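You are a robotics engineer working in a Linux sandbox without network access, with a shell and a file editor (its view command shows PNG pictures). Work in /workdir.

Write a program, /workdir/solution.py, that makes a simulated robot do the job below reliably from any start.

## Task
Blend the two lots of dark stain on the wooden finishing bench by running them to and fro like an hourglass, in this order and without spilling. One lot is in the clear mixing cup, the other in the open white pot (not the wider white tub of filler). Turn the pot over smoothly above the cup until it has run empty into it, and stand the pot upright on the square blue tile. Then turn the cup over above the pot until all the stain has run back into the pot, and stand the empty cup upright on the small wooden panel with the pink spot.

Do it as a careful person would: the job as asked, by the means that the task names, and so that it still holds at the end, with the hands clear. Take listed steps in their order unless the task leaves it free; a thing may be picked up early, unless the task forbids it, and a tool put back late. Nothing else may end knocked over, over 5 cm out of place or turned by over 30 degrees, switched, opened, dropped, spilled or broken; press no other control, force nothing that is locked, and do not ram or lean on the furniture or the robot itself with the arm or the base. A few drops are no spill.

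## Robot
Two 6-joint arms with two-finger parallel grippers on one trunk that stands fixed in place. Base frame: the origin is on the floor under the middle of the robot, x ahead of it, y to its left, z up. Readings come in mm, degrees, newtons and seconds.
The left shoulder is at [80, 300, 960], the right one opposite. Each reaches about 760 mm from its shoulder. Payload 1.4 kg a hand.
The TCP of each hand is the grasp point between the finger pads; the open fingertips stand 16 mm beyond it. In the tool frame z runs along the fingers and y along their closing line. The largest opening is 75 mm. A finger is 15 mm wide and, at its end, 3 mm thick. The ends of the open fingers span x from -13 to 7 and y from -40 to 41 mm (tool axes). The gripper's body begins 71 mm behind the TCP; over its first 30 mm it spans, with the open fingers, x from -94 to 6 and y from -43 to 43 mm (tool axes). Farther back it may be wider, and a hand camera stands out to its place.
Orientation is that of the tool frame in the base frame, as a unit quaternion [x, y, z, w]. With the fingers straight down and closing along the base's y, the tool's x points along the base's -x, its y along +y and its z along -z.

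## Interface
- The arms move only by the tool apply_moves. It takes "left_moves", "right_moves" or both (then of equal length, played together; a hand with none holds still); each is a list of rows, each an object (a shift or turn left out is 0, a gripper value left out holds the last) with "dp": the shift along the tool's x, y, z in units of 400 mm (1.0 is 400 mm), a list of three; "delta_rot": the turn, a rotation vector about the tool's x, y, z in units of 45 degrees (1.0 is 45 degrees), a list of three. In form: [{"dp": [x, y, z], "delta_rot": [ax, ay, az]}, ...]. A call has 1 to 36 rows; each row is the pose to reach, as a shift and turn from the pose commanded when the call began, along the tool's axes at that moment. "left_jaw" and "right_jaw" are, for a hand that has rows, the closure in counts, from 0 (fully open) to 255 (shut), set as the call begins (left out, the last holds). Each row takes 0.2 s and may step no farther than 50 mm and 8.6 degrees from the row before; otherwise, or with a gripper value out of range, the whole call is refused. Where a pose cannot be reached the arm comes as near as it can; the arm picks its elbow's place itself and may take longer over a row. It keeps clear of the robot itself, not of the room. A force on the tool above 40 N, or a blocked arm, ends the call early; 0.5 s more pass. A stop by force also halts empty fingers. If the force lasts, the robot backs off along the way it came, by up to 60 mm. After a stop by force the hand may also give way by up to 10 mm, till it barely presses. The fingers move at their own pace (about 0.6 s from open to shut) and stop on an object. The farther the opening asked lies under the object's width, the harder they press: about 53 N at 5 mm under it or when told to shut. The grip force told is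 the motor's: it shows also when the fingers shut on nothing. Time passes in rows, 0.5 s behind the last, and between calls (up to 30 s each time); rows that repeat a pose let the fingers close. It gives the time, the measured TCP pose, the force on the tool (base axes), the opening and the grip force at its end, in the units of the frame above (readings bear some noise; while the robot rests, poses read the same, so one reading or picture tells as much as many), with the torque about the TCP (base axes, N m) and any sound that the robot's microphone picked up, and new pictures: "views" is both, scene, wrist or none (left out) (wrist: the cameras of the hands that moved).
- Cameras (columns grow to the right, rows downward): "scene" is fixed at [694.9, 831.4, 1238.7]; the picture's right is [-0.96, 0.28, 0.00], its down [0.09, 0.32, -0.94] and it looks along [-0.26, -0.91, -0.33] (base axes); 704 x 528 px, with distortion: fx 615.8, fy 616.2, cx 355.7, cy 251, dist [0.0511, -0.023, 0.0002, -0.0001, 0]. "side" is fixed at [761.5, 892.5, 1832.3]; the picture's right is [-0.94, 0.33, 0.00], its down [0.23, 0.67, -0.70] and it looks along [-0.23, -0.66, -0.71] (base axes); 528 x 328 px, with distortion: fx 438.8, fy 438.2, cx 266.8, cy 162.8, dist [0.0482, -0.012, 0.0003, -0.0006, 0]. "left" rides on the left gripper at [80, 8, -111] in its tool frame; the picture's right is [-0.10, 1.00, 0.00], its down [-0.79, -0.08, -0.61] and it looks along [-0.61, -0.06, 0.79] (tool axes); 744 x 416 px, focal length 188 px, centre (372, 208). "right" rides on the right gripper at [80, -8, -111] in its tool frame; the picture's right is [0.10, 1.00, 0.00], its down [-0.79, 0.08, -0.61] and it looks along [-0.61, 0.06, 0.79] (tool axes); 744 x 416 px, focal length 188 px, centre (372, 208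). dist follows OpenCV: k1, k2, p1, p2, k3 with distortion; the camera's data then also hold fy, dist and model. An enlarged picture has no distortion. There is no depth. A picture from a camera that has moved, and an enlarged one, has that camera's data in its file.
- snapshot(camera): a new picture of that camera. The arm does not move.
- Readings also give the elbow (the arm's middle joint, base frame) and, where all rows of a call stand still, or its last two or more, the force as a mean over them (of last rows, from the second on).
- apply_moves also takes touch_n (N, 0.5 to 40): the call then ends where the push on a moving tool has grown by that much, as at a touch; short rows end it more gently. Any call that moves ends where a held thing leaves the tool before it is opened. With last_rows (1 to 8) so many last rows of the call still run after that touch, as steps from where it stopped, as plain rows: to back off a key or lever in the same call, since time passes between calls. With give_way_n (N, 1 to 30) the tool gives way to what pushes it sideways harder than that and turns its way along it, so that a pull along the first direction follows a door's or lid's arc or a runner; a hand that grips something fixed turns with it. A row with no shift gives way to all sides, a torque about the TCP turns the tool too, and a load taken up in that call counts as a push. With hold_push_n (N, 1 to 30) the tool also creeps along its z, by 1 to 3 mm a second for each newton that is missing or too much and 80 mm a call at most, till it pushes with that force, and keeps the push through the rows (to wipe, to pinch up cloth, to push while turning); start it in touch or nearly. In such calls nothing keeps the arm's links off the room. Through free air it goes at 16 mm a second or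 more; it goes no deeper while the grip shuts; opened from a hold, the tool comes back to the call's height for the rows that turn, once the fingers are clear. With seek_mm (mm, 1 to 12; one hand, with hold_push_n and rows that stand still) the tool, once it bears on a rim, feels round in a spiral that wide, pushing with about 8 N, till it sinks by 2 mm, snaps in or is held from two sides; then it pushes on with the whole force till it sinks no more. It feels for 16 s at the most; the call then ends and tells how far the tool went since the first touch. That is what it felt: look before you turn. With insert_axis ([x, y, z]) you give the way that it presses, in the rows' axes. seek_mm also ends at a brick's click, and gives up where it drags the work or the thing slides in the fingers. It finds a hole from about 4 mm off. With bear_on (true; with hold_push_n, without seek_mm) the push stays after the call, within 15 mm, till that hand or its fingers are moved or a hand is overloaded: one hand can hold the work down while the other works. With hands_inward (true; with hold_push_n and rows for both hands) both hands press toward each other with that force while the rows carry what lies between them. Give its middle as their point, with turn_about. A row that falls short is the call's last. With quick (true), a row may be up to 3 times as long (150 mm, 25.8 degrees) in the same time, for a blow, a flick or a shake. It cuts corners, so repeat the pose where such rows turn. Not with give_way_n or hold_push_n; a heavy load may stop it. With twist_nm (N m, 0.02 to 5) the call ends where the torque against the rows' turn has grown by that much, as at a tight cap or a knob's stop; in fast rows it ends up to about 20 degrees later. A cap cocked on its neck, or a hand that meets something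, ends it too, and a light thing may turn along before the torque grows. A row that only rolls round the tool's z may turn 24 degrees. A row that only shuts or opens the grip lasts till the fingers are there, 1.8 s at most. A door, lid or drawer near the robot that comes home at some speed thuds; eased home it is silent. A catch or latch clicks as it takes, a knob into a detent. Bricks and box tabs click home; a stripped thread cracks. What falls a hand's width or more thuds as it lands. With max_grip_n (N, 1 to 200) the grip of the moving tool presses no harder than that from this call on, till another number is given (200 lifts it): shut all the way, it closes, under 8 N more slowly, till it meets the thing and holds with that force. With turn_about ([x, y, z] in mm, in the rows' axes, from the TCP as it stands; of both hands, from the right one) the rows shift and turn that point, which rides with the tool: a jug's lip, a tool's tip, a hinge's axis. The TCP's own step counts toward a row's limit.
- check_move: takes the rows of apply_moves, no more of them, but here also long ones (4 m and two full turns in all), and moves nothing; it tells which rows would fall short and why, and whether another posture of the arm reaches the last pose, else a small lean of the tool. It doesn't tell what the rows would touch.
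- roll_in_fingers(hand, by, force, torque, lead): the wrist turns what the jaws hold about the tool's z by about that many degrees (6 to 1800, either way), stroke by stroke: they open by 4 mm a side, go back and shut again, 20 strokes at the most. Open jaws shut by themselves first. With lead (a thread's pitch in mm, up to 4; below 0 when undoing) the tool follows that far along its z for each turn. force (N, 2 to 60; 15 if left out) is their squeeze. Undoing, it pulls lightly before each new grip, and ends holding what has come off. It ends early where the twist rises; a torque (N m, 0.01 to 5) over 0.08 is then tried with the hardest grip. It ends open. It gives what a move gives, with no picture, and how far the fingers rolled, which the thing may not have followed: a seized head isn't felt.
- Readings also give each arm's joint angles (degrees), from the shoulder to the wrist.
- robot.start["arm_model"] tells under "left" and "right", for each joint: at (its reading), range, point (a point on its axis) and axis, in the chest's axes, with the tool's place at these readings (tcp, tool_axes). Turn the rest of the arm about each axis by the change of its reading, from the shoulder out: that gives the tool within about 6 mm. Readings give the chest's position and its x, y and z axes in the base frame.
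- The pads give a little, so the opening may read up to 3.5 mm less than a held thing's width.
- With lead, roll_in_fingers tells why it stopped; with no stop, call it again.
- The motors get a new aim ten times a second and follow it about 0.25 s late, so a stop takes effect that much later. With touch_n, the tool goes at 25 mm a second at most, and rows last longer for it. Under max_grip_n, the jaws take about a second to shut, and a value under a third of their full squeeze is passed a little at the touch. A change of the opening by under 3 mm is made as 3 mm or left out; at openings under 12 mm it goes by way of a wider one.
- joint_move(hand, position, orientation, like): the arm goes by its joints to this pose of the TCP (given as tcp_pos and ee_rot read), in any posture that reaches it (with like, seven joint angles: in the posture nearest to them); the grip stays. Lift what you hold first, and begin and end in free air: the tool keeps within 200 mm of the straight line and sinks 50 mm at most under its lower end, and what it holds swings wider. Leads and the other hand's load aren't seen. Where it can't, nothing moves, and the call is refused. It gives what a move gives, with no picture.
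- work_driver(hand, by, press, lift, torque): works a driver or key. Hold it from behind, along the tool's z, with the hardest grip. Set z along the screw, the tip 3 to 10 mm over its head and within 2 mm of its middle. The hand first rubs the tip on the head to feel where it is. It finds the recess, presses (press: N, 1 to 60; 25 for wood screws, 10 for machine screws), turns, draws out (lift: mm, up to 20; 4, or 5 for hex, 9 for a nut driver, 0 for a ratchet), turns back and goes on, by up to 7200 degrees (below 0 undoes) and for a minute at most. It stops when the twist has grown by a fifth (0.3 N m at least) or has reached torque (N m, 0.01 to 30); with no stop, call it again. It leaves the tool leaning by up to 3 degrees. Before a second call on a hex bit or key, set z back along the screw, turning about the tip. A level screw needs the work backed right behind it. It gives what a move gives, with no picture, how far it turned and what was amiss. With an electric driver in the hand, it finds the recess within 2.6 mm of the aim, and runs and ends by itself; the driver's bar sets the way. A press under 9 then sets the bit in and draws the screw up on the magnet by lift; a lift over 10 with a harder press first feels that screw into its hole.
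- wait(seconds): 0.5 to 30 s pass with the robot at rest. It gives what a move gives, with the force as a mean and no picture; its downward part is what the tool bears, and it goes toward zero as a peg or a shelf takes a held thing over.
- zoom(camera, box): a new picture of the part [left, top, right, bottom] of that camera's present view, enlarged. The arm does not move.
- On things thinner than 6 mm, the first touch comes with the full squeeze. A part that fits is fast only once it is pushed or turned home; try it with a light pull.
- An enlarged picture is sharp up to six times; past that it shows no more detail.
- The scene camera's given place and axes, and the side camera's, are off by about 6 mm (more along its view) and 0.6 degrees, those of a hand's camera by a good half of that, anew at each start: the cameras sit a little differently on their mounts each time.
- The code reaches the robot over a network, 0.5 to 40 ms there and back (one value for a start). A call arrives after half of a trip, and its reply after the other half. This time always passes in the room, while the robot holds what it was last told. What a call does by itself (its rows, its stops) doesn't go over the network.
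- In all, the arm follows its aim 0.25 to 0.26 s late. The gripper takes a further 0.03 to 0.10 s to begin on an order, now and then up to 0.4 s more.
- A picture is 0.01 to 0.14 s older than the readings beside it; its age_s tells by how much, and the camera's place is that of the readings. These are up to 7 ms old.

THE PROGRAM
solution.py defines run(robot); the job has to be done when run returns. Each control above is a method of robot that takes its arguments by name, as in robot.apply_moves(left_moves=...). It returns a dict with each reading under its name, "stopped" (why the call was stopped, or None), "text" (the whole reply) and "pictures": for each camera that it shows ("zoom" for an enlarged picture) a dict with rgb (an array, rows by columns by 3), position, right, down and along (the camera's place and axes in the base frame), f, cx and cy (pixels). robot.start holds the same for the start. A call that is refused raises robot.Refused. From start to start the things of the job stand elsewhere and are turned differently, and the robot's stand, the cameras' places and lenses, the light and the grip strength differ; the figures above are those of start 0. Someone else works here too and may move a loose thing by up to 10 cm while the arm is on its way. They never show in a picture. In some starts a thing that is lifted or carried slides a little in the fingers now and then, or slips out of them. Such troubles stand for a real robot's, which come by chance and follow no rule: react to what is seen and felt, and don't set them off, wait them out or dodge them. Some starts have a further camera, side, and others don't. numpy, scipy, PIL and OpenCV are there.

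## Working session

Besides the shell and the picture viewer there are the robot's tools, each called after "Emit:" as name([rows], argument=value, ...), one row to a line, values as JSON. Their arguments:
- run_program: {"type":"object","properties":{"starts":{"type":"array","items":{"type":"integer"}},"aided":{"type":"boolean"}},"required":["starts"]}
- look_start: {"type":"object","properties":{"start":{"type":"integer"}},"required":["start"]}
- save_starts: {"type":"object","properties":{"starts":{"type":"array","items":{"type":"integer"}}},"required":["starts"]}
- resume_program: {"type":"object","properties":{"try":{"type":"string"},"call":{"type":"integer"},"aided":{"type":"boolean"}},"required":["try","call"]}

Start 0 reads:
clock: 0.0
left_tcp_pos: [397.0, 300.4, 885.3]
left_ee_rot: [0.0, 1.0, -0.004, 0.0]
left_force: [0.4, 0.2, 0.9]
left_ft_torque: [0.03, -0.02, 0.0]
left_width: 75.0
left_grasp_force: 0.1
left_joint angles: [-0.3, 26.7, 0.0, 93.2, 60.1, 89.5, -0.3]
left_elbow: [199.0, 300.9, 1196.0]
right_tcp_pos: [399.1, -300.6, 884.4]
right_ee_rot: [0.0, 1.0, 0.004, 0.004]
right_force: [0.3, -1.1, 0.3]
right_ft_torque: [-0.01, 0.02, 0.01]
right_width: 75.0
right_grasp_force: 0.0
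right_joint angles: [-0.3, 26.8, 0.0, 93.3, 59.5, 89.5, -0.3]
right_elbow: [198.9, -301.0, 1196.0]
chest position: [-0.0, -0.1, 960.0]
chest axes: [[1.0, 0.0, 0.0], [0.0, 1.0, 0.0], [0.0, 0.0, 1.0]]
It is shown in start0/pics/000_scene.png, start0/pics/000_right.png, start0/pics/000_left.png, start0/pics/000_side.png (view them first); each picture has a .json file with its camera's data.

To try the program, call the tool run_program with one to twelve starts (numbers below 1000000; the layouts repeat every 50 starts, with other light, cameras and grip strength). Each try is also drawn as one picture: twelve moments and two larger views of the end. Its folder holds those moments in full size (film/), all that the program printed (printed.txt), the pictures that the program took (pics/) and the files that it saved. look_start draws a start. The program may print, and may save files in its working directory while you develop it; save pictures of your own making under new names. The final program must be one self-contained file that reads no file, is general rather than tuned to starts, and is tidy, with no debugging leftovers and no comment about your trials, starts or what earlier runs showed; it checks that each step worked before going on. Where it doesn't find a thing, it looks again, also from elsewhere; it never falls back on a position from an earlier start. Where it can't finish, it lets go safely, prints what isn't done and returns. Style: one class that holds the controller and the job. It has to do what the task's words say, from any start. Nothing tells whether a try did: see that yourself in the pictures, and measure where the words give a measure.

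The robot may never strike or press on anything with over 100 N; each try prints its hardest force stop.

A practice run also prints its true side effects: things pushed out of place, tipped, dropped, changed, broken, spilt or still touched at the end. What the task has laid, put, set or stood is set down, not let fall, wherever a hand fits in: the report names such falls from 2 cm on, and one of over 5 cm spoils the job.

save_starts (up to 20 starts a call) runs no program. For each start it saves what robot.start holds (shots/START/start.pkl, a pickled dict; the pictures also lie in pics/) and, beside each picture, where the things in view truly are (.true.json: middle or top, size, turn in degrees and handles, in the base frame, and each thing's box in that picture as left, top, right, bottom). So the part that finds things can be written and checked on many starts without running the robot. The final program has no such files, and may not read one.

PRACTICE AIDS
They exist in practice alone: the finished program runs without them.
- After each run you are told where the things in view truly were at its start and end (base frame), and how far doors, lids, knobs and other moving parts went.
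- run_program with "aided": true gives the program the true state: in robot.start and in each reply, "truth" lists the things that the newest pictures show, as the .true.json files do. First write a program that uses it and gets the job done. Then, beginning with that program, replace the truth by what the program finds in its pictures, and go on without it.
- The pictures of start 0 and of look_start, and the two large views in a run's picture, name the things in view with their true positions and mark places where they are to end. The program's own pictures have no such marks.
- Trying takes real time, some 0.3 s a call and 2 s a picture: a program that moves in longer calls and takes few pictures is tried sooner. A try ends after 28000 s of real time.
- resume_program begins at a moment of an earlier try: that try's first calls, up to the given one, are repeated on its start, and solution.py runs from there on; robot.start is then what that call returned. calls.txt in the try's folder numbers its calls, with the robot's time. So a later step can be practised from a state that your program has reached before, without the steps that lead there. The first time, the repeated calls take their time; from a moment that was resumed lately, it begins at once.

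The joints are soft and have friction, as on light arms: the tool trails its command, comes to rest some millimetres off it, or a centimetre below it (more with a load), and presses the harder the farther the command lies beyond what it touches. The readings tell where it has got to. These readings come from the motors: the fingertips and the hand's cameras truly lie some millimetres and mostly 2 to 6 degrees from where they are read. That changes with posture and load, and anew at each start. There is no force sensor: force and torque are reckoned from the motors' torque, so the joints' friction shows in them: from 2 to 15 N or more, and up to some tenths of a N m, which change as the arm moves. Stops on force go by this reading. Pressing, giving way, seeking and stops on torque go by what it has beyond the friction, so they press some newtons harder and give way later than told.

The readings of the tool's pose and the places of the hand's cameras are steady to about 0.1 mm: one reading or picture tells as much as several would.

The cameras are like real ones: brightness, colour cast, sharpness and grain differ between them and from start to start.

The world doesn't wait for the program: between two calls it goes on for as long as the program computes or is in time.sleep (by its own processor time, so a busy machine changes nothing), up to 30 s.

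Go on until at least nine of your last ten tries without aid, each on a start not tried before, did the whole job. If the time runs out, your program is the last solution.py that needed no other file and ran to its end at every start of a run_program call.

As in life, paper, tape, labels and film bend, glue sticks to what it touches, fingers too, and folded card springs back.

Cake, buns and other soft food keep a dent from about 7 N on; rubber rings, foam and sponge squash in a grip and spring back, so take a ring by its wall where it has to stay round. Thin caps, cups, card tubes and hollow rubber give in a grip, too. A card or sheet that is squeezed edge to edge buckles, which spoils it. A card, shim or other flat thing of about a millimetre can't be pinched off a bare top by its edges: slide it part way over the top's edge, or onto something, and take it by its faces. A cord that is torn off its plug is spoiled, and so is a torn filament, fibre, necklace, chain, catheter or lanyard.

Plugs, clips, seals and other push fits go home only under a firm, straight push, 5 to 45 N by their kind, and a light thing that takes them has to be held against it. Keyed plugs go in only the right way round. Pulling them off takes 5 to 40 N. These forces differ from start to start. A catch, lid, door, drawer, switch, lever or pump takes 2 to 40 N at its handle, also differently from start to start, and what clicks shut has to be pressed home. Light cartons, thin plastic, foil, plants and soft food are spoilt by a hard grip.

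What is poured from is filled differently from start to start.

```bash
cd /workdir; ls -laR . | head -50; cat start0/pics/*.json; nproc; free -g; python3 -V
```

```text
.:
total 16
drwxr-xr-x  4 agent agent 4096 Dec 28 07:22 .
drwxr-xr-x 22 root  root  4096 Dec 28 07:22 ..
drwxr-xr-x  2 agent agent 4096 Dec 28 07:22 pics
drwxr-xr-x  3 agent agent 4096 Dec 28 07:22 start0

./pics:
total 8
drwxr-xr-x 2 agent agent 4096 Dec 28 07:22 .
drwxr-xr-x 4 agent agent 4096 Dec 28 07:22 ..

./start0:
total 12
drwxr-xr-x 3 agent agent 4096 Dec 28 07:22 .
drwxr-xr-x 4 agent agent 4096 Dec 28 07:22 ..
drwxr-xr-x 2 agent agent 4096 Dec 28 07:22 pics

./start0/pics:
total 1592
drwxr-xr-x 2 agent agent   4096 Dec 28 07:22 .
drwxr-xr-x 3 agent agent   4096 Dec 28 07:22 ..
-rw-r--r-- 1 agent agent    197 Jan  1  1970 000_left.json
-rw-r--r-- 1 agent agent 352707 Jan  1  1970 000_left.png
-rw-r--r-- 1 agent agent    196 Jan  1  1970 000_right.json
-rw-r--r-- 1 agent agent 444629 Jan  1  1970 000_right.png
-rw-r--r-- 1 agent agent    274 Jan  1  1970 000_scene.json
-rw-r--r-- 1 agent agent 524354 Jan  1  1970 000_scene.png
-rw-r--r-- 1 agent agent    274 Jan  1  1970 000_side.json
-rw-r--r-- 1 agent agent 272228 Jan  1  1970 000_side.png
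{"position": [316.8, 310.1, 995.7], "right": [0.0982, 0.9952, -0.0069], "down": [0.7855, -0.0731, 0.6147], "along": [0.6112, -0.0657, -0.7888], "f": 187.6, "cx": 372.0, "cy": 208.0, "age_s": 0.024}{"position": [317.5, -308.8, 994.3], "right": [-0.0956, 0.9954, 0.0081], "down": [0.7805, 0.0699, 0.6212], "along": [0.6178, 0.0657, -0.7836], "f": 187.6, "cx": 372.0, "cy": 208.0, "age_s": 0.024}{"position": [694.9, 831.4, 1238.7], "right": [-0.9598, 0.2808, 0.0], "down": [0.0932, 0.3184, -0.9434], "along": [-0.2649, -0.9054, -0.3318], "f": 615.8, "cx": 355.7, "cy": 251.0, "fy": 616.2, "dist": [0.0511, -0.023, 0.0002, -0.0001, 0], "model": "radial", "age_s": 0.023}{"position": [761.5, 892.5, 1832.3], "right": [-0.9448, 0.3276, 0.0], "down": [0.2338, 0.6744, -0.7004], "along": [-0.2294, -0.6617, -0.7138], "f": 438.8, "cx": 266.8, "cy": 162.8, "fy": 438.2, "dist": [0.0482, -0.012, 0.0003, -0.0006, 0], "model": "radial", "age_s": 0.048}2
               total        used        free      shared  buff/cache   available
Mem:               3           0           3           0           0           3
Swap:              0           0           0
Python 3.13.15
```

View /workdir/start0/pics/000_scene.png

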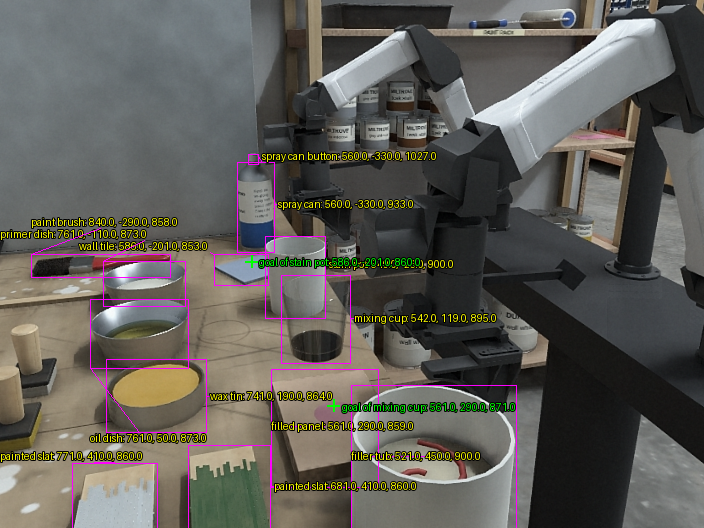

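View /workdir/start0/pics/000_right.png

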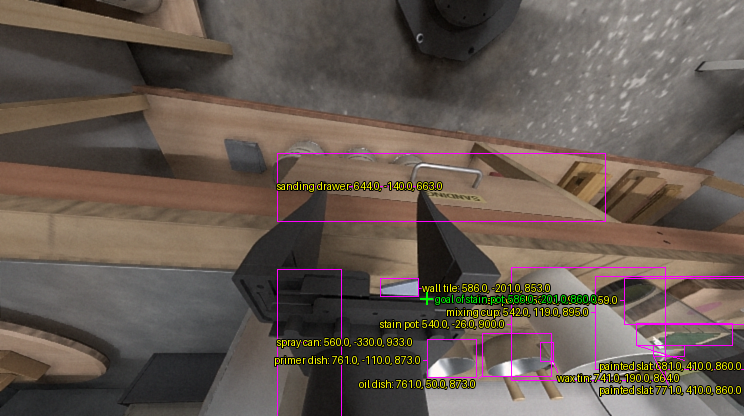

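View /workdir/start0/pics/000_left.png

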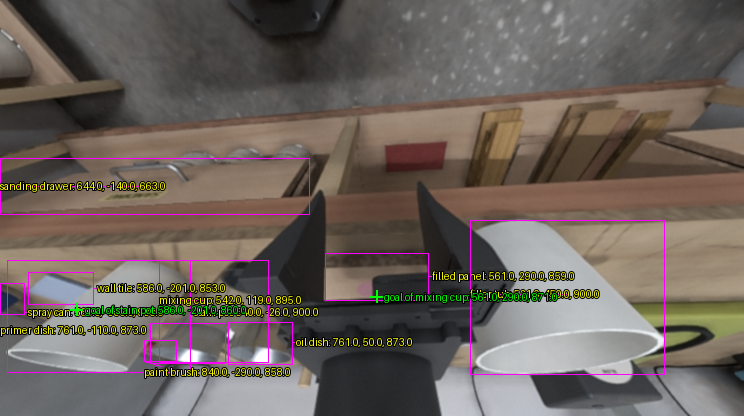

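View /workdir/start0/pics/000_side.png

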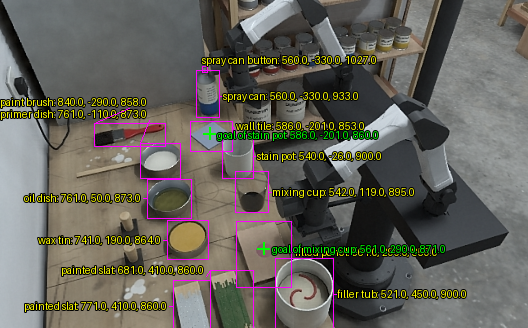

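Emit:
save_starts(starts=[0,1,2,3,4,5,6,7,8,9,10,11,12,13,14,15,16,17,18,19])

```text
shots/0: start.pkl, pics/000_scene.true.json, pics/000_right.true.json, pics/000_left.true.json, pics/000_side.true.json
shots/1: start.pkl, pics/000_scene.true.json, pics/000_right.true.json, pics/000_left.true.json, pics/000_side.true.json
shots/2: start.pkl, pics/000_scene.true.json, pics/000_right.true.json, pics/000_left.true.json, pics/000_side.true.json
shots/3: start.pkl, pics/000_scene.true.json, pics/000_right.true.json, pics/000_left.true.json, pics/000_side.true.json
shots/4: start.pkl, pics/000_scene.true.json, pics/000_right.true.json, pics/000_left.true.json, pics/000_side.true.json
shots/5: start.pkl, pics/000_scene.true.json, pics/000_right.true.json, pics/000_left.true.json, pics/000_side.true.json
shots/6: start.pkl, pics/000_scene.true.json, pics/000_right.true.json, pics/000_left.true.json, pics/000_side.true.json
shots/7: start.pkl, pics/000_scene.true.json, pics/000_right.true.json, pics/000_left.true.json, pics/000_side.true.json
shots/8: start.pkl, pics/000_scene.true.json, pics/000_right.true.json, pics/000_left.true.json, pics/000_side.true.json
shots/9: start.pkl, pics/000_scene.true.json, pics/000_right.true.json, pics/000_left.true.json, pics/000_side.true.json
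shots/10: start.pkl, pics/000_scene.true.json, pics/000_right.true.json, pics/000_left.true.json, pics/000_side.true.json
shots/11: start.pkl, pics/000_scene.true.json, pics/000_right.true.json, pics/000_left.true.json, pics/000_side.true.json
shots/12: start.pkl, pics/000_scene.true.json, pics/000_right.true.json, pics/000_left.true.json, pics/000_side.true.json
shots/13: start.pkl, pics/000_scene.true.json, pics/000_right.true.json, pics/000_left.true.json, pics/000_side.true.json
shots/14: start.pkl, pics/000_scene.true.json, pics/000_right.true.json, pics/000_left.true.json, pics/000_side.true.json
shots/15: start.pkl, pics/000_scene.true.json, pics/000_right.true.json, pics/000_left.true.json, pics/000_side.true.json
shots/16: start.pkl, pics/000_scene.true.json, pics/000_right.true.json, pics/000_left.true.json, pics/000_side.true.json
shots/17: start.pkl, pics/000_scene.true.json, pics/000_right.true.json, pics/000_left.true.json, pics/000_side.true.json
shots/18: start.pkl, pics/000_scene.true.json, pics/000_right.true.json, pics/000_left.true.json, pics/000_side.true.json
shots/19: start.pkl, pics/000_scene.true.json, pics/000_right.true.json, pics/000_left.true.json, pics/000_side.true.json
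```

```bash
cd /workdir; ls -R shots/0; cat shots/0/pics/000_scene.true.json; python3 -c "
import pickle
s=pickle.load(open('shots/0/start.pkl','rb'))
for k,v in s.items():
    if k=='pictures':
        for c,p in v.items(): print(c,{a:(b.shape if a=='rgb' else b) for a,b in p.items()})
    else: print(k,repr(v))
"
```

```text
shots/0:
pics
start.pkl

shots/0/pics:
000_left.json
000_left.png
000_left.true.json
000_right.json
000_right.png
000_right.true.json
000_scene.json
000_scene.png
000_scene.true.json
000_side.json
000_side.png
000_side.true.json
{"time_s": 0.0, "things": [{"name": "stain pot", "centre": [540.0, -26.0, 900.0], "size": [90.0, 88.0, 100.0], "yaw": -125.0, "tilt": 0, "foot_top_z": [850.0, 950.0], "box": [265, 236, 325, 318]}, {"name": "mixing cup", "centre": [542.0, 119.0, 895.0], "size": [88.0, 86.0, 90.0], "yaw": 115.0, "tilt": 0, "foot_top_z": [850.0, 940.0], "box": [281, 275, 350, 363]}, {"name": "wall tile", "centre": [586.0, -201.0, 853.0], "size": [100.0, 100.0, 7.0], "yaw": -155.0, "tilt": 0, "foot_top_z": [850.0, 857.0], "box": [214, 254, 268, 285]}, {"name": "filled panel", "centre": [561.0, 290.0, 859.0], "size": [160.0, 110.0, 18.0], "yaw": -90.0, "tilt": 0, "foot_top_z": [850.0, 868.0], "box": [271, 369, 378, 487]}, {"name": "spray can", "centre": [560.0, -330.0, 933.0], "size": [64.0, 64.0, 166.0], "yaw": 90.0, "tilt": 0, "foot_top_z": [850.0, 1016.0], "box": [237, 162, 274, 252]}, {"name": "filler tub", "centre": [521.0, 450.0, 900.0], "size": [128.0, 128.0, 100.0], "yaw": -90.0, "tilt": 0, "foot_top_z": [850.0, 950.0], "box": [351, 385, 516, 531]}, {"name": "spray can button", "centre": [560.0, -330.0, 1027.0], "moves": "slides", "axis": [0.0, 0.0, -1.0], "now": -0.0, "shut_open": [0.0, 4.0], "box": [248, 154, 258, 164]}, {"name": "painted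 slat", "centre": [681.0, 410.0, 860.0], "size": [180.0, 60.0, 20.0], "yaw": -90.0, "tilt": 0, "foot_top_z": [850.0, 870.0], "box": [188, 445, 270, 531]}, {"name": "wax tin", "centre": [741.0, 190.0, 864.0], "size": [104.0, 104.0, 28.0], "yaw": -90.0, "tilt": 0, "foot_top_z": [850.0, 878.0], "box": [106, 359, 206, 432]}, {"name": "sanding drawer", "centre": [644.0, -140.0, 663.0], "handles": [[442.0, -140.0, 681.0]], "moves": "slides", "axis": [-1.0, 0.0, 0.0], "now": 0.0, "shut_open": [0.0, 360.0]}, {"name": "painted slat", "centre": [771.0, 410.0, 860.0], "size": [180.0, 60.0, 20.0], "yaw": -90.0, "tilt": 0, "foot_top_z": [850.0, 870.0], "box": [72, 463, 157, 532]}, {"name": "primer dish", "centre": [761.0, -110.0, 873.0], "size": [120.0, 117.0, 46.0], "yaw": -180.0, "tilt": 0, "foot_top_z": [850.0, 896.0], "box": [103, 261, 185, 306]}, {"name": "oil dish", "centre": [761.0, 50.0, 873.0], "size": [120.0, 117.0, 46.0], "yaw": -180.0, "tilt": 0, "foot_top_z": [850.0, 896.0], "box": [90, 299, 188, 368]}, {"name": "paint brush", "centre": [840.0, -290.0, 858.0], "size": [220.0, 51.0, 17.0], "yaw": 0.0, "tilt": 0, "foot_top_z": [850.0, 867.0], "handles": [[776.0, -290.0, 858.0]], "box": [31, 254, 170, 277]}]}stopped None
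text 'clock: 0.0\nleft_tcp_pos: [397.0, 300.4, 885.3]\nleft_ee_rot: [0.0, 1.0, -0.004, 0.0]\nleft_force: [0.4, 0.2, 0.9]\nleft_ft_torque: [0.03, -0.02, 0.0]\nleft_width: 75.0\nleft_grasp_force: 0.1\nleft_joint angles: [-0.3, 26.7, 0.0, 93.2, 60.1, 89.5, -0.3]\nleft_elbow: [199.0, 300.9, 1196.0]\nright_tcp_pos: [399.1, -300.6, 884.4]\nright_ee_rot: [0.0, 1.0, 0.004, 0.004]\nright_force: [0.3, -1.1, 0.3]\nright_ft_torque: [-0.01, 0.02, 0.01]\nright_width: 75.0\nright_grasp_force: 0.0\nright_joint angles: [-0.3, 26.8, 0.0, 93.3, 59.5, 89.5, -0.3]\nright_elbow: [198.9, -301.0, 1196.0]\nchest position: [-0.0, -0.1, 960.0]\nchest axes: [[1.0, 0.0, 0.0], [0.0, 1.0, 0.0], [0.0, 0.0, 1.0]]'
clock 0.0
left_tcp_pos [397.0, 300.4, 885.3]
left_ee_rot [0.0, 1.0, -0.004, 0.0]
left_force [0.4, 0.2, 0.9]
left_ft_torque [0.03, -0.02, 0.0]
left_width 75.0
left_grasp_force 0.1
left_joint angles [-0.3, 26.7, 0.0, 93.2, 60.1, 89.5, -0.3]
left_elbow [199.0, 300.9, 1196.0]
right_tcp_pos [399.1, -300.6, 884.4]
right_ee_rot [0.0, 1.0, 0.004, 0.004]
right_force [0.3, -1.1, 0.3]
right_ft_torque [-0.01, 0.02, 0.01]
right_width 75.0
right_grasp_force 0.0
right_joint angles [-0.3, 26.8, 0.0, 93.3, 59.5, 89.5, -0.3]
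right_elbow [198.9, -301.0, 1196.0]
chest position [-0.0, -0.1, 960.0]
chest axes [[1.0, 0.0, 0.0], [0.0, 1.0, 0.0], [0.0, 0.0, 1.0]]
scene {'position': array([ 694.9,  831.4, 1238.7]), 'right': array([-0.9598,  0.2808,  0.    ]), 'down': array([ 0.0932,  0.3184, -0.9434]), 'along': array([-0.2649, -0.9054, -0.3318]), 'f': 615.8, 'cx': 355.7, 'cy': 251.0, 'fy': 616.2, 'dist': array([ 0.0511, -0.023 ,  0.0002, -0.0001,  0.    ]), 'model': 'radial', 'age_s': 0.023, 'rgb': (528, 704, 3)}
right {'position': array([ 317.5, -308.8,  994.3]), 'right': array([-0.0956,  0.9954,  0.0081]), 'down': array([0.7805, 0.0699, 0.6212]), 'along': array([ 0.6178,  0.0657, -0.7836]), 'f': 187.6, 'cx': 372.0, 'cy': 208.0, 'age_s': 0.024, 'rgb': (416, 744, 3)}
left {'position': array([316.8, 310.1, 995.7]), 'right': array([ 0.0982,  0.9952, -0.0069]), 'down': array([ 0.7855, -0.0731,  0.6147]), 'along': array([ 0.6112, -0.0657, -0.7888]), 'f': 187.6, 'cx': 372.0, 'cy': 208.0, 'age_s': 0.024, 'rgb': (416, 744, 3)}
side {'position': array([ 761.5,  892.5, 1832.3]), 'right': array([-0.9448,  0.3276,  0.    ]), 'down': array([ 0.2338,  0.6744, -0.7004]), 'along': array([-0.2294, -0.6617, -0.7138]), 'f': 438.8, 'cx': 266.8, 'cy': 162.8, 'fy': 438.2, 'dist': array([ 0.0482, -0.012 ,  0.0003, -0.0006,  0.    ]), 'model': 'radial', 'age_s': 0.048, 'rgb': (328, 528, 3)}
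arm_model {'left': {'at': [-0.29, 26.72, 0.0, 93.18, 60.08, 89.54, -0.26], 'range': [[-148.0, 173.0], [-88.0, 118.0], [0.0, 0.0], [2.0, 175.0], [-88.0, 88.0], [2.0, 178.0], [-118.0, 118.0]], 'point': [[60.0, 300.0, -40.9], [80.0, 300.1, 0.0], [80.0, 300.1, 0.0], [198.7, 300.7, 235.8], [441.0, 301.9, 165.7], [480.5, 302.1, 91.7], [441.0, 301.6, 56.4]], 'axis': [[0.0, 0.0, -1.0], [-0.005, 1.0, 0.0], [0.0, 0.0, 0.0], [-0.005, 1.0, 0.0], [-0.005, 1.0, 0.0], [1.0, 0.005, 0.0003], [-0.0003, 0.0081, 1.0]], 'slides': [False, False, False, False, False, False, False], 'tcp': [397.1, 300.5, -74.6], 'tool_axes': [[-1.0, -0.0005, -0.0003], [-0.0005, 1.0, -0.0081], [0.0003, -0.0081, -1.0]]}, 'right': {'at': [-0.31, 26.76, 0.0, 93.26, 59.47, 89.51, -0.26], 'range': [[-148.0, 173.0], [-88.0, 118.0], [0.0, 0.0], [2.0, 175.0], [-88.0, 88.0], [2.0, 178.0], [-118.0, 118.0]], 'point': [[60.0, -300.0, -40.9], [80.0, -300.1, 0.0], [80.0, -300.1, 0.0], [198.9, -300.7, 235.7], [441.0, -302.0, 165.1], [481.2, -302.3, 91.4], [442.0, -301.8, 55.8]], 'axis': [[0.0, 0.0, 1.0], [0.0054, 1.0, 0.0], [0.0, 0.0, 0.0], [0.0054, 1.0, 0.0], [0.0054, 1.0, 0.0], [-0.9999, 0.0054, -0.0088], [0.0089, 0.0085, -0.9999]], 'slides': [False, False, False, False, False, False, False], 'tcp': [399.2, -300.6, -75.6], 'tool_axes': [[-1.0, 0.0008, -0.0089], [0.0007, 1.0, 0.0085], [0.0089, 0.0085, -0.9999]]}}
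```

Emit:
save_starts(starts=[20,21,22,23,24,25,26,27,28,29,30,31,32,33,34,35,36,37,38,39])

```text
shots/20: start.pkl, pics/000_scene.true.json, pics/000_right.true.json, pics/000_left.true.json, pics/000_side.true.json
shots/21: start.pkl, pics/000_scene.true.json, pics/000_right.true.json, pics/000_left.true.json, pics/000_side.true.json
shots/22: start.pkl, pics/000_scene.true.json, pics/000_right.true.json, pics/000_left.true.json, pics/000_side.true.json
shots/23: start.pkl, pics/000_scene.true.json, pics/000_right.true.json, pics/000_left.true.json, pics/000_side.true.json
shots/24: start.pkl, pics/000_scene.true.json, pics/000_right.true.json, pics/000_left.true.json, pics/000_side.true.json
shots/25: start.pkl, pics/000_scene.true.json, pics/000_right.true.json, pics/000_left.true.json, pics/000_side.true.json
shots/26: start.pkl, pics/000_scene.true.json, pics/000_right.true.json, pics/000_left.true.json, pics/000_side.true.json
shots/27: start.pkl, pics/000_scene.true.json, pics/000_right.true.json, pics/000_left.true.json, pics/000_side.true.json
shots/28: start.pkl, pics/000_scene.true.json, pics/000_right.true.json, pics/000_left.true.json, pics/000_side.true.json
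shots/29: start.pkl, pics/000_scene.true.json, pics/000_right.true.json, pics/000_left.true.json, pics/000_side.true.json
shots/30: start.pkl, pics/000_scene.true.json, pics/000_right.true.json, pics/000_left.true.json, pics/000_side.true.json
shots/31: start.pkl, pics/000_scene.true.json, pics/000_right.true.json, pics/000_left.true.json, pics/000_side.true.json
shots/32: start.pkl, pics/000_scene.true.json, pics/000_right.true.json, pics/000_left.true.json, pics/000_side.true.json
shots/33: start.pkl, pics/000_scene.true.json, pics/000_right.true.json, pics/000_left.true.json, pics/000_side.true.json
shots/34: start.pkl, pics/000_scene.true.json, pics/000_right.true.json, pics/000_left.true.json, pics/000_side.true.json
shots/35: start.pkl, pics/000_scene.true.json, pics/000_right.true.json, pics/000_left.true.json, pics/000_side.true.json
shots/36: start.pkl, pics/000_scene.true.json, pics/000_right.true.json, pics/000_left.true.json, pics/000_side.true.json
shots/37: start.pkl, pics/000_scene.true.json, pics/000_right.true.json, pics/000_left.true.json, pics/000_side.true.json
shots/38: start.pkl, pics/000_scene.true.json, pics/000_right.true.json, pics/000_left.true.json, pics/000_side.true.json
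shots/39: start.pkl, pics/000_scene.true.json, pics/000_right.true.json, pics/000_left.true.json, pics/000_side.true.json
```

```bash
cd /workdir; cat > tab.py <<'E'
import pickle,json,glob,os,sys
for n in sorted(int(x) for x in os.listdir('shots')):
    s=pickle.load(open(f'shots/{n}/start.pkl','rb'))
    T={}
    for f in glob.glob(f'shots/{n}/pics/*.true.json'):
        for t in json.load(open(f))['things']: T.setdefault(t['name'],t)
    def g(k):
        t=T.get(k)
        if not t: return 'none'
        return '%s %s y%d'%([int(x) for x in t['centre']],[int(x) for x in t['size']],t['yaw'])
    print(n,'side' if 'side' in s['pictures'] else '    ',s['chest position'],s['left_tcp_pos'],'cam',s['pictures']['scene']['position'],s['pictures']['scene']['f'])
    print('   pot',g('stain pot'),'cup',g('mixing cup'),'tile',g('wall tile'),'panel',g('filled panel'))
    print('   can',g('spray can'),'tub',g('filler tub'), [k for k in T if k not in ('stain pot','mixing cup','wall tile','filled panel','spray can','filler tub','spray can button','painted slat','wax tin','sanding drawer','primer dish','oil dish','paint brush')])
E
python3 tab.py
```

```text
0 side [-0.0, -0.1, 960.0] [397.0, 300.4, 885.3] cam [ 694.9  831.4 1238.7] 615.8
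   pot [540, -26, 900] [90, 88, 100] y-125 cup [542, 119, 895] [88, 86, 90] y115 tile [586, -201, 853] [100, 100, 7] y-155 panel [561, 290, 859] [160, 110, 18] y-90
   can [560, -330, 933] [64, 64, 166] y90 tub [521, 450, 900] [128, 128, 100] y-90 []
1 side [-0.1, -0.1, 960.1] [398.8, 301.3, 885.8] cam [ 896.   701.2 1274.2] 617.1
   pot [644, -42, 900] [90, 88, 100] y118 cup [590, 121, 895] [88, 86, 90] y24 tile [617, -198, 853] [100, 100, 7] y2 panel [557, 255, 859] [160, 110, 18] y173
   can [560, -330, 933] [64, 64, 166] y90 tub [560, 415, 900] [128, 128, 100] y-90 ['mixer speed dial']
2 side [-0.0, -0.2, 960.1] [397.7, 298.3, 885.9] cam [ 437.8 1189.7 1478.7] 729.7
   pot [714, 69, 900] [90, 88, 100] y85 cup [599, 169, 895] [88, 86, 90] y-99 tile [565, -100, 853] [100, 100, 7] y-9 panel [650, 325, 859] [160, 110, 18] y-90
   can [610, -330, 933] [64, 64, 166] y90 tub [610, 485, 900] [128, 128, 100] y-90 ['mixer speed dial']
3 side [-0.2, -0.0, 960.2] [397.5, 300.6, 885.9] cam [ 594.9 1111.4 1525.5] 729.7
   pot [577, -39, 900] [90, 88, 100] y3 cup [555, 95, 895] [88, 86, 90] y54 tile [548, -200, 853] [100, 100, 7] y62 panel [546, 268, 859] [160, 110, 18] y-165
   can [560, -380, 933] [64, 64, 166] y90 tub [560, 432, 900] [128, 128, 100] y-90 ['mixer speed dial']
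4 side [-0.1, -0.0, 960.1] [396.8, 301.1, 885.5] cam [ 613.9  846.4 1270.2] 644.0
   pot [591, -4, 900] [90, 88, 100] y144 cup [612, 133, 895] [88, 86, 90] y-88 tile [627, -174, 853] [100, 100, 7] y-24 panel [625, 276, 859] [160, 110, 18] y-167
   can [560, -330, 933] [64, 64, 166] y90 tub [611, 450, 900] [128, 128, 100] y-90 ['mixer speed dial']
5 side [0.1, 0.2, 960.1] [396.8, 296.2, 886.2] cam [ 651.5  815.8 1389.5] 604.6
   pot [585, -34, 900] [90, 88, 100] y170 cup [655, 146, 895] [88, 86, 90] y-177 tile [615, -219, 853] [100, 100, 7] y-115 panel [644, 290, 859] [160, 110, 18] y-90
   can [560, -330, 933] [64, 64, 166] y90 tub [604, 450, 900] [128, 128, 100] y-90 ['mixer speed dial']
6 side [0.0, 0.0, 960.0] [399.3, 300.4, 885.4] cam [ 788.5  772.2 1255.7] 610.7
   pot [579, -90, 900] [90, 88, 100] y141 cup [530, 102, 895] [88, 86, 90] y-180 tile [565, -246, 853] [100, 100, 7] y159 panel [555, 262, 859] [160, 110, 18] y95
   can [560, -380, 933] [64, 64, 166] y90 tub [560, 427, 900] [128, 128, 100] y-90 ['mixer speed dial']
7 side [-0.2, 0.3, 960.1] [397.0, 299.5, 885.5] cam [ 658.  -228.5 1820.6] 664.2
   pot [521, -29, 900] [90, 88, 100] y-170 cup [615, 108, 895] [88, 86, 90] y177 tile [518, -213, 853] [100, 100, 7] y10 panel [520, 284, 859] [160, 110, 18] y82
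   can [560, -330, 933] [64, 64, 166] y90 tub [515, 450, 900] [128, 128, 100] y-90 []
8 side [-0.1, -0.1, 959.8] [398.2, 299.0, 886.2] cam [ 755.9  -36.8 1858.1] 729.7
   pot [659, 12, 900] [90, 88, 100] y87 cup [553, 131, 895] [88, 86, 90] y110 tile [593, -137, 853] [100, 100, 7] y89 panel [568, 296, 859] [160, 110, 18] y165
   can [560, -280, 933] [64, 64, 166] y90 tub [560, 465, 900] [128, 128, 100] y-90 ['mixer speed dial']
9 side [-0.0, -0.0, 960.0] [398.0, 299.2, 884.6] cam [ 665.5 1209.7 1363.2] 729.7
   pot [677, -22, 900] [90, 88, 100] y162 cup [578, 105, 895] [88, 86, 90] y-22 tile [631, -206, 853] [100, 100, 7] y129 panel [682, 290, 859] [160, 110, 18] y-90
   can [610, -330, 933] [64, 64, 166] y90 tub [642, 450, 900] [128, 128, 100] y-90 ['mixer speed dial']
10 side [0.0, -0.0, 960.1] [396.2, 297.1, 886.2] cam [ 498.6  863.7 1365.2] 706.7
   pot [519, 63, 900] [90, 88, 100] y149 cup [650, 180, 895] [88, 86, 90] y-94 tile [522, -215, 853] [100, 100, 7] y169 panel [549, 339, 859] [160, 110, 18] y-87
   can [560, -330, 933] [64, 64, 166] y90 tub [560, 511, 900] [128, 128, 100] y-90 []
11 side [0.0, 0.0, 959.9] [397.0, 300.6, 884.8] cam [ 811.1 1135.9 1290. ] 729.7
   pot [528, -39, 900] [90, 88, 100] y-23 cup [629, 112, 895] [88, 86, 90] y-53 tile [664, -182, 853] [100, 100, 7] y1 panel [585, 254, 859] [160, 110, 18] y-10
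   can [560, -280, 933] [64, 64, 166] y90 tub [560, 453, 900] [128, 128, 100] y-90 ['mixer speed dial']
12 side [0.0, -0.0, 960.1] [396.9, 299.4, 885.6] cam [ 714.5  820.4 1228.5] 625.3
   pot [613, -2, 900] [90, 88, 100] y-51 cup [680, 119, 895] [88, 86, 90] y180 tile [690, -246, 853] [100, 100, 7] y153 panel [650, 259, 859] [160, 110, 18] y-90
   can [610, -380, 933] [64, 64, 166] y90 tub [610, 419, 900] [128, 128, 100] y-90 ['mixer speed dial']
13 side [-0.0, -0.1, 960.1] [396.9, 300.0, 885.1] cam [ 286.1  -20.9 1873. ] 729.7
   pot [620, 17, 900] [90, 88, 100] y162 cup [542, 137, 895] [88, 86, 90] y2 tile [571, -142, 853] [100, 100, 7] y-142 panel [600, 275, 859] [160, 110, 18] y-90
   can [560, -380, 933] [64, 64, 166] y90 tub [560, 435, 900] [128, 128, 100] y-90 ['mixer speed dial']
14 side [-0.1, 0.1, 960.0] [393.7, 299.7, 892.5] cam [ 476.1  856.4 1346.6] 718.5
   pot [527, 16, 900] [90, 88, 100] y57 cup [579, 159, 895] [88, 86, 90] y48 tile [601, -113, 853] [100, 100, 7] y-4 panel [549, 332, 859] [160, 110, 18] y-177
   can [560, -330, 933] [64, 64, 166] y90 tub [560, 494, 900] [128, 128, 100] y-90 ['mixer speed dial']
15 side [-0.0, -0.2, 960.1] [396.9, 299.9, 884.9] cam [ 896.8  740.1 1316. ] 608.3
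   pot [592, 7, 900] [90, 88, 100] y37 cup [531, 155, 895] [88, 86, 90] y102 tile [632, -162, 853] [100, 100, 7] y147 panel [564, 312, 859] [160, 110, 18] y175
   can [560, -280, 933] [64, 64, 166] y90 tub [560, 464, 900] [128, 128, 100] y-90 ['mixer speed dial']
16 side [-0.0, 0.1, 960.0] [397.6, 300.4, 885.8] cam [ 695.2  811.1 1390.8] 615.7
   pot [613, 45, 900] [90, 88, 100] y-145 cup [684, 170, 895] [88, 86, 90] y173 tile [682, -120, 853] [100, 100, 7] y-141 panel [624, 308, 859] [160, 110, 18] y-12
   can [610, -330, 933] [64, 64, 166] y90 tub [610, 483, 900] [128, 128, 100] y-90 ['mixer speed dial']
17 side [0.0, -0.0, 959.8] [396.7, 302.3, 886.1] cam [ 525.9  779.3 1219.2] 729.7
   pot [616, -102, 900] [90, 88, 100] y121 cup [624, 35, 895] [88, 86, 90] y-72 tile [558, -262, 853] [100, 100, 7] y78 panel [539, 171, 859] [160, 110, 18] y-10
   can [560, -380, 933] [64, 64, 166] y90 tub [560, 347, 900] [128, 128, 100] y-90 ['mixer speed dial']
18 side [0.1, 0.2, 960.0] [397.1, 299.7, 886.1] cam [ 589.   878.4 1263. ] 618.6
   pot [610, -15, 900] [90, 88, 100] y72 cup [570, 121, 895] [88, 86, 90] y-49 tile [521, -161, 853] [100, 100, 7] y-97 panel [552, 302, 859] [160, 110, 18] y110
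   can [560, -280, 933] [64, 64, 166] y90 tub [516, 500, 900] [128, 128, 100] y-90 ['mixer speed dial']
19 side [0.0, 0.1, 959.9] [397.3, 300.0, 885.6] cam [ 706.3  831.7 1294.9] 621.9
   pot [570, 14, 900] [90, 88, 100] y-16 cup [702, 86, 895] [88, 86, 90] y-70 tile [600, -221, 853] [100, 100, 7] y-61 panel [628, 278, 859] [160, 110, 18] y162
   can [610, -380, 933] [64, 64, 166] y90 tub [610, 435, 900] [128, 128, 100] y-90 ['mixer speed dial']
20 side [0.1, 0.0, 959.9] [398.0, 300.0, 885.0] cam [ 622.9 1108.7 1531.9] 729.7
   pot [613, -22, 900] [90, 88, 100] y15 cup [578, 115, 895] [88, 86, 90] y167 tile [526, -255, 853] [100, 100, 7] y36 panel [572, 286, 859] [160, 110, 18] y179
   can [560, -380, 933] [64, 64, 166] y90 tub [560, 444, 900] [128, 128, 100] y-90 ['mixer speed dial']
21 side [-0.3, -0.0, 959.8] [392.1, 297.5, 889.7] cam [ 598.5  799.5 1249.2] 712.1
   pot [625, -68, 900] [90, 88, 100] y-84 cup [564, 67, 895] [88, 86, 90] y162 tile [558, -203, 853] [100, 100, 7] y30 panel [548, 243, 859] [160, 110, 18] y89
   can [560, -380, 933] [64, 64, 166] y90 tub [560, 429, 900] [128, 128, 100] y-90 ['mixer speed dial']
22 side [0.0, 0.1, 960.0] [397.9, 299.1, 885.8] cam [ 537.3  839.1 1335. ] 719.2
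   pot [583, -11, 900] [90, 88, 100] y167 cup [588, 134, 895] [88, 86, 90] y-83 tile [649, -160, 853] [100, 100, 7] y77 panel [557, 307, 859] [160, 110, 18] y-87
   can [560, -330, 933] [64, 64, 166] y90 tub [560, 478, 900] [128, 128, 100] y-90 ['mixer speed dial']
23 side [0.2, -0.0, 960.2] [398.7, 299.4, 885.0] cam [ 471.7 1108.9 1516.9] 729.7
   pot [627, -45, 900] [90, 88, 100] y-68 cup [529, 81, 895] [88, 86, 90] y-89 tile [535, -181, 853] [100, 100, 7] y-2 panel [528, 251, 859] [160, 110, 18] y-67
   can [560, -330, 933] [64, 64, 166] y90 tub [535, 450, 900] [128, 128, 100] y-90 ['mixer speed dial']
24 side [-0.1, -0.2, 959.8] [397.3, 298.8, 885.9] cam [ 557.4  770.  1320.7] 670.8
   pot [706, -81, 900] [90, 88, 100] y99 cup [651, 38, 895] [88, 86, 90] y169 tile [646, -242, 853] [100, 100, 7] y-18 panel [609, 202, 859] [160, 110, 18] y-172
   can [610, -380, 933] [64, 64, 166] y90 tub [610, 373, 900] [128, 128, 100] y-90 ['mixer speed dial']
25 side [-0.1, -0.0, 960.0] [396.8, 299.3, 885.0] cam [ 959.5  684.6 1275. ] 623.8
   pot [565, 35, 900] [90, 88, 100] y-178 cup [698, 92, 895] [88, 86, 90] y-93 tile [668, -102, 853] [100, 100, 7] y80 panel [563, 260, 859] [160, 110, 18] y-14
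   can [560, -330, 933] [64, 64, 166] y90 tub [593, 450, 900] [128, 128, 100] y-90 ['mixer speed dial']
26 side [0.2, 0.1, 960.2] [398.5, 297.6, 885.8] cam [ 525.8  869.7 1283.3] 707.4
   pot [700, -60, 900] [90, 88, 100] y-92 cup [691, 131, 895] [88, 86, 90] y-28 tile [582, -147, 853] [100, 100, 7] y-99 panel [583, 319, 859] [160, 110, 18] y-90
   can [610, -330, 933] [64, 64, 166] y90 tub [610, 477, 900] [128, 128, 100] y-90 ['mixer speed dial']
27 side [0.2, -0.0, 960.0] [397.7, 300.0, 885.6] cam [ 959.7  766.1 1365.5] 606.9
   pot [602, 31, 900] [90, 88, 100] y179 cup [533, 202, 895] [88, 86, 90] y163 tile [579, -175, 853] [100, 100, 7] y-81 panel [600, 379, 859] [160, 110, 18] y-90
   can [560, -280, 933] [64, 64, 166] y90 tub [560, 539, 900] [128, 128, 100] y-90 ['mixer speed dial']
28 side [0.1, -0.1, 960.0] [396.0, 300.6, 883.7] cam [ 445.  1083.7 1477.4] 729.7
   pot [589, -61, 900] [90, 88, 100] y160 cup [743, 144, 895] [88, 86, 90] y2 tile [715, -208, 853] [100, 100, 7] y44 panel [582, 186, 859] [160, 110, 18] y-99
   can [610, -380, 933] [64, 64, 166] y90 tub [641, 400, 900] [128, 128, 100] y-90 ['mixer speed dial']
29 side [0.2, -0.1, 960.2] [397.1, 297.1, 885.3] cam [ 645.8  -35.6 1885.7] 720.4
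   pot [612, 14, 900] [90, 88, 100] y164 cup [747, 20, 895] [88, 86, 90] y-154 tile [581, -220, 853] [100, 100, 7] y93 panel [671, 264, 859] [160, 110, 18] y0
   can [610, -330, 933] [64, 64, 166] y90 tub [647, 450, 900] [128, 128, 100] y-90 ['mixer speed dial']
30 side [-0.2, 0.1, 959.9] [398.0, 299.9, 885.5] cam [ 541.9  814.5 1254. ] 640.7
   pot [666, -55, 900] [90, 88, 100] y-93 cup [573, 82, 895] [88, 86, 90] y-124 tile [563, -235, 853] [100, 100, 7] y180 panel [609, 240, 859] [160, 110, 18] y-90
   can [610, -380, 933] [64, 64, 166] y90 tub [569, 400, 900] [128, 128, 100] y-90 ['mixer speed dial']
31 side [0.1, 0.1, 960.1] [394.1, 299.4, 890.9] cam [ 948.8  648.5 1257.7] 619.1
   pot [635, -61, 900] [90, 88, 100] y-62 cup [635, 82, 895] [88, 86, 90] y-136 tile [630, -205, 853] [100, 100, 7] y-1 panel [595, 218, 859] [160, 110, 18] y1
   can [560, -330, 933] [64, 64, 166] y90 tub [560, 398, 900] [128, 128, 100] y-90 ['mixer speed dial']
32 side [0.1, 0.1, 960.0] [398.5, 297.6, 884.9] cam [ 567.6 -120.9 1882.8] 631.2
   pot [577, -35, 900] [90, 88, 100] y75 cup [517, 131, 895] [88, 86, 90] y175 tile [575, -207, 853] [100, 100, 7] y94 panel [566, 290, 859] [160, 110, 18] y-90
   can [560, -330, 933] [64, 64, 166] y90 tub [526, 450, 900] [128, 128, 100] y-90 ['mixer speed dial']
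33 side [-0.0, 0.0, 960.0] [399.6, 299.5, 894.2] cam [ 342.9  -24.8 1851.8] 729.7
   pot [577, -70, 900] [90, 88, 100] y-108 cup [551, 103, 895] [88, 86, 90] y-165 tile [594, -237, 853] [100, 100, 7] y132 panel [560, 229, 859] [160, 110, 18] y-1
   can [560, -380, 933] [64, 64, 166] y90 tub [588, 400, 900] [128, 128, 100] y-90 ['mixer speed dial']
34 side [-0.0, -0.0, 960.2] [397.5, 297.3, 885.1] cam [ 515.3 1187.7 1342.5] 729.7
   pot [593, 12, 900] [90, 88, 100] y-24 cup [571, 144, 895] [88, 86, 90] y85 tile [575, -155, 853] [100, 100, 7] y-130 panel [569, 280, 859] [160, 110, 18] y-11
   can [560, -330, 933] [64, 64, 166] y90 tub [590, 450, 900] [128, 128, 100] y-90 ['mixer speed dial']
35 side [0.0, -0.1, 960.0] [399.5, 297.2, 885.1] cam [ 328.1   95.3 1878.3] 729.7
   pot [597, -5, 900] [90, 88, 100] y85 cup [614, 105, 895] [88, 86, 90] y-6 tile [611, -151, 853] [100, 100, 7] y54 panel [556, 298, 859] [160, 110, 18] y166
   can [560, -280, 933] [64, 64, 166] y90 tub [560, 462, 900] [128, 128, 100] y-90 ['mixer speed dial']
36 side [0.1, 0.2, 960.1] [398.5, 301.2, 885.9] cam [ 536.3  849.4 1320.4] 631.8
   pot [685, 35, 900] [90, 88, 100] y85 cup [646, 173, 895] [88, 86, 90] y169 tile [578, -158, 853] [100, 100, 7] y40 panel [585, 320, 859] [160, 110, 18] y-174
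   can [610, -280, 933] [64, 64, 166] y90 tub [575, 500, 900] [128, 128, 100] y-90 []
37 side [-0.2, 0.1, 959.9] [397.8, 297.5, 885.3] cam [ 409.9 -170.4 1893.2] 549.0
   pot [590, 85, 900] [90, 88, 100] y-13 cup [630, 203, 895] [88, 86, 90] y-180 tile [526, -154, 853] [100, 100, 7] y-74 panel [600, 343, 859] [160, 110, 18] y-90
   can [560, -330, 933] [64, 64, 166] y90 tub [560, 503, 900] [128, 128, 100] y-90 ['mixer speed dial']
38 side [-0.1, 0.1, 960.2] [397.6, 301.1, 885.9] cam [ 300.5 1504.5 1627.6] 729.7
   pot [673, 45, 900] [90, 88, 100] y-95 cup [540, 155, 895] [88, 86, 90] y-60 tile [627, -125, 853] [100, 100, 7] y-158 panel [556, 298, 859] [160, 110, 18] y-10
   can [560, -330, 933] [64, 64, 166] y90 tub [560, 485, 900] [128, 128, 100] y-90 ['mixer speed dial']
39 side [-0.0, 0.2, 960.1] [399.0, 299.8, 885.0] cam [ 572.2  776.8 1307.7] 640.5
   pot [554, -33, 900] [90, 88, 100] y91 cup [645, 74, 895] [88, 86, 90] y83 tile [573, -205, 853] [100, 100, 7] y5 panel [571, 223, 859] [160, 110, 18] y-12
   can [560, -330, 933] [64, 64, 166] y90 tub [560, 397, 900] [128, 128, 100] y-90 ['mixer speed dial']
```

Emit:
save_starts(starts=[40,41,42,43,44,45,46,47,48,49,50,51,52,53,54,55,56,57,58,59])

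```text
shots/40: start.pkl, pics/000_scene.true.json, pics/000_right.true.json, pics/000_left.true.json, pics/000_side.true.json
shots/41: start.pkl, pics/000_scene.true.json, pics/000_right.true.json, pics/000_left.true.json, pics/000_side.true.json
shots/42: start.pkl, pics/000_scene.true.json, pics/000_right.true.json, pics/000_left.true.json, pics/000_side.true.json
shots/43: start.pkl, pics/000_scene.true.json, pics/000_right.true.json, pics/000_left.true.json, pics/000_side.true.json
shots/44: start.pkl, pics/000_scene.true.json, pics/000_right.true.json, pics/000_left.true.json, pics/000_side.true.json
shots/45: start.pkl, pics/000_scene.true.json, pics/000_right.true.json, pics/000_left.true.json, pics/000_side.true.json
shots/46: start.pkl, pics/000_scene.true.json, pics/000_right.true.json, pics/000_left.true.json, pics/000_side.true.json
shots/47: start.pkl, pics/000_scene.true.json, pics/000_right.true.json, pics/000_left.true.json, pics/000_side.true.json
shots/48: start.pkl, pics/000_scene.true.json, pics/000_right.true.json, pics/000_left.true.json, pics/000_side.true.json
shots/49: start.pkl, pics/000_scene.true.json, pics/000_right.true.json, pics/000_left.true.json, pics/000_side.true.json
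shots/50: start.pkl, pics/000_scene.true.json, pics/000_right.true.json, pics/000_left.true.json, pics/000_side.true.json
shots/51: start.pkl, pics/000_scene.true.json, pics/000_right.true.json, pics/000_left.true.json, pics/000_side.true.json
shots/52: start.pkl, pics/000_scene.true.json, pics/000_right.true.json, pics/000_left.true.json, pics/000_side.true.json
shots/53: start.pkl, pics/000_scene.true.json, pics/000_right.true.json, pics/000_left.true.json, pics/000_side.true.json
shots/54: start.pkl, pics/000_scene.true.json, pics/000_right.true.json, pics/000_left.true.json, pics/000_side.true.json
shots/55: start.pkl, pics/000_scene.true.json, pics/000_right.true.json, pics/000_left.true.json, pics/000_side.true.json
shots/56: start.pkl, pics/000_scene.true.json, pics/000_right.true.json, pics/000_left.true.json, pics/000_side.true.json
shots/57: start.pkl, pics/000_scene.true.json, pics/000_right.true.json, pics/000_left.true.json, pics/000_side.true.json
shots/58: start.pkl, pics/000_scene.true.json, pics/000_right.true.json, pics/000_left.true.json, pics/000_side.true.json
shots/59: start.pkl, pics/000_scene.true.json, pics/000_right.true.json, pics/000_left.true.json, pics/000_side.true.json
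```

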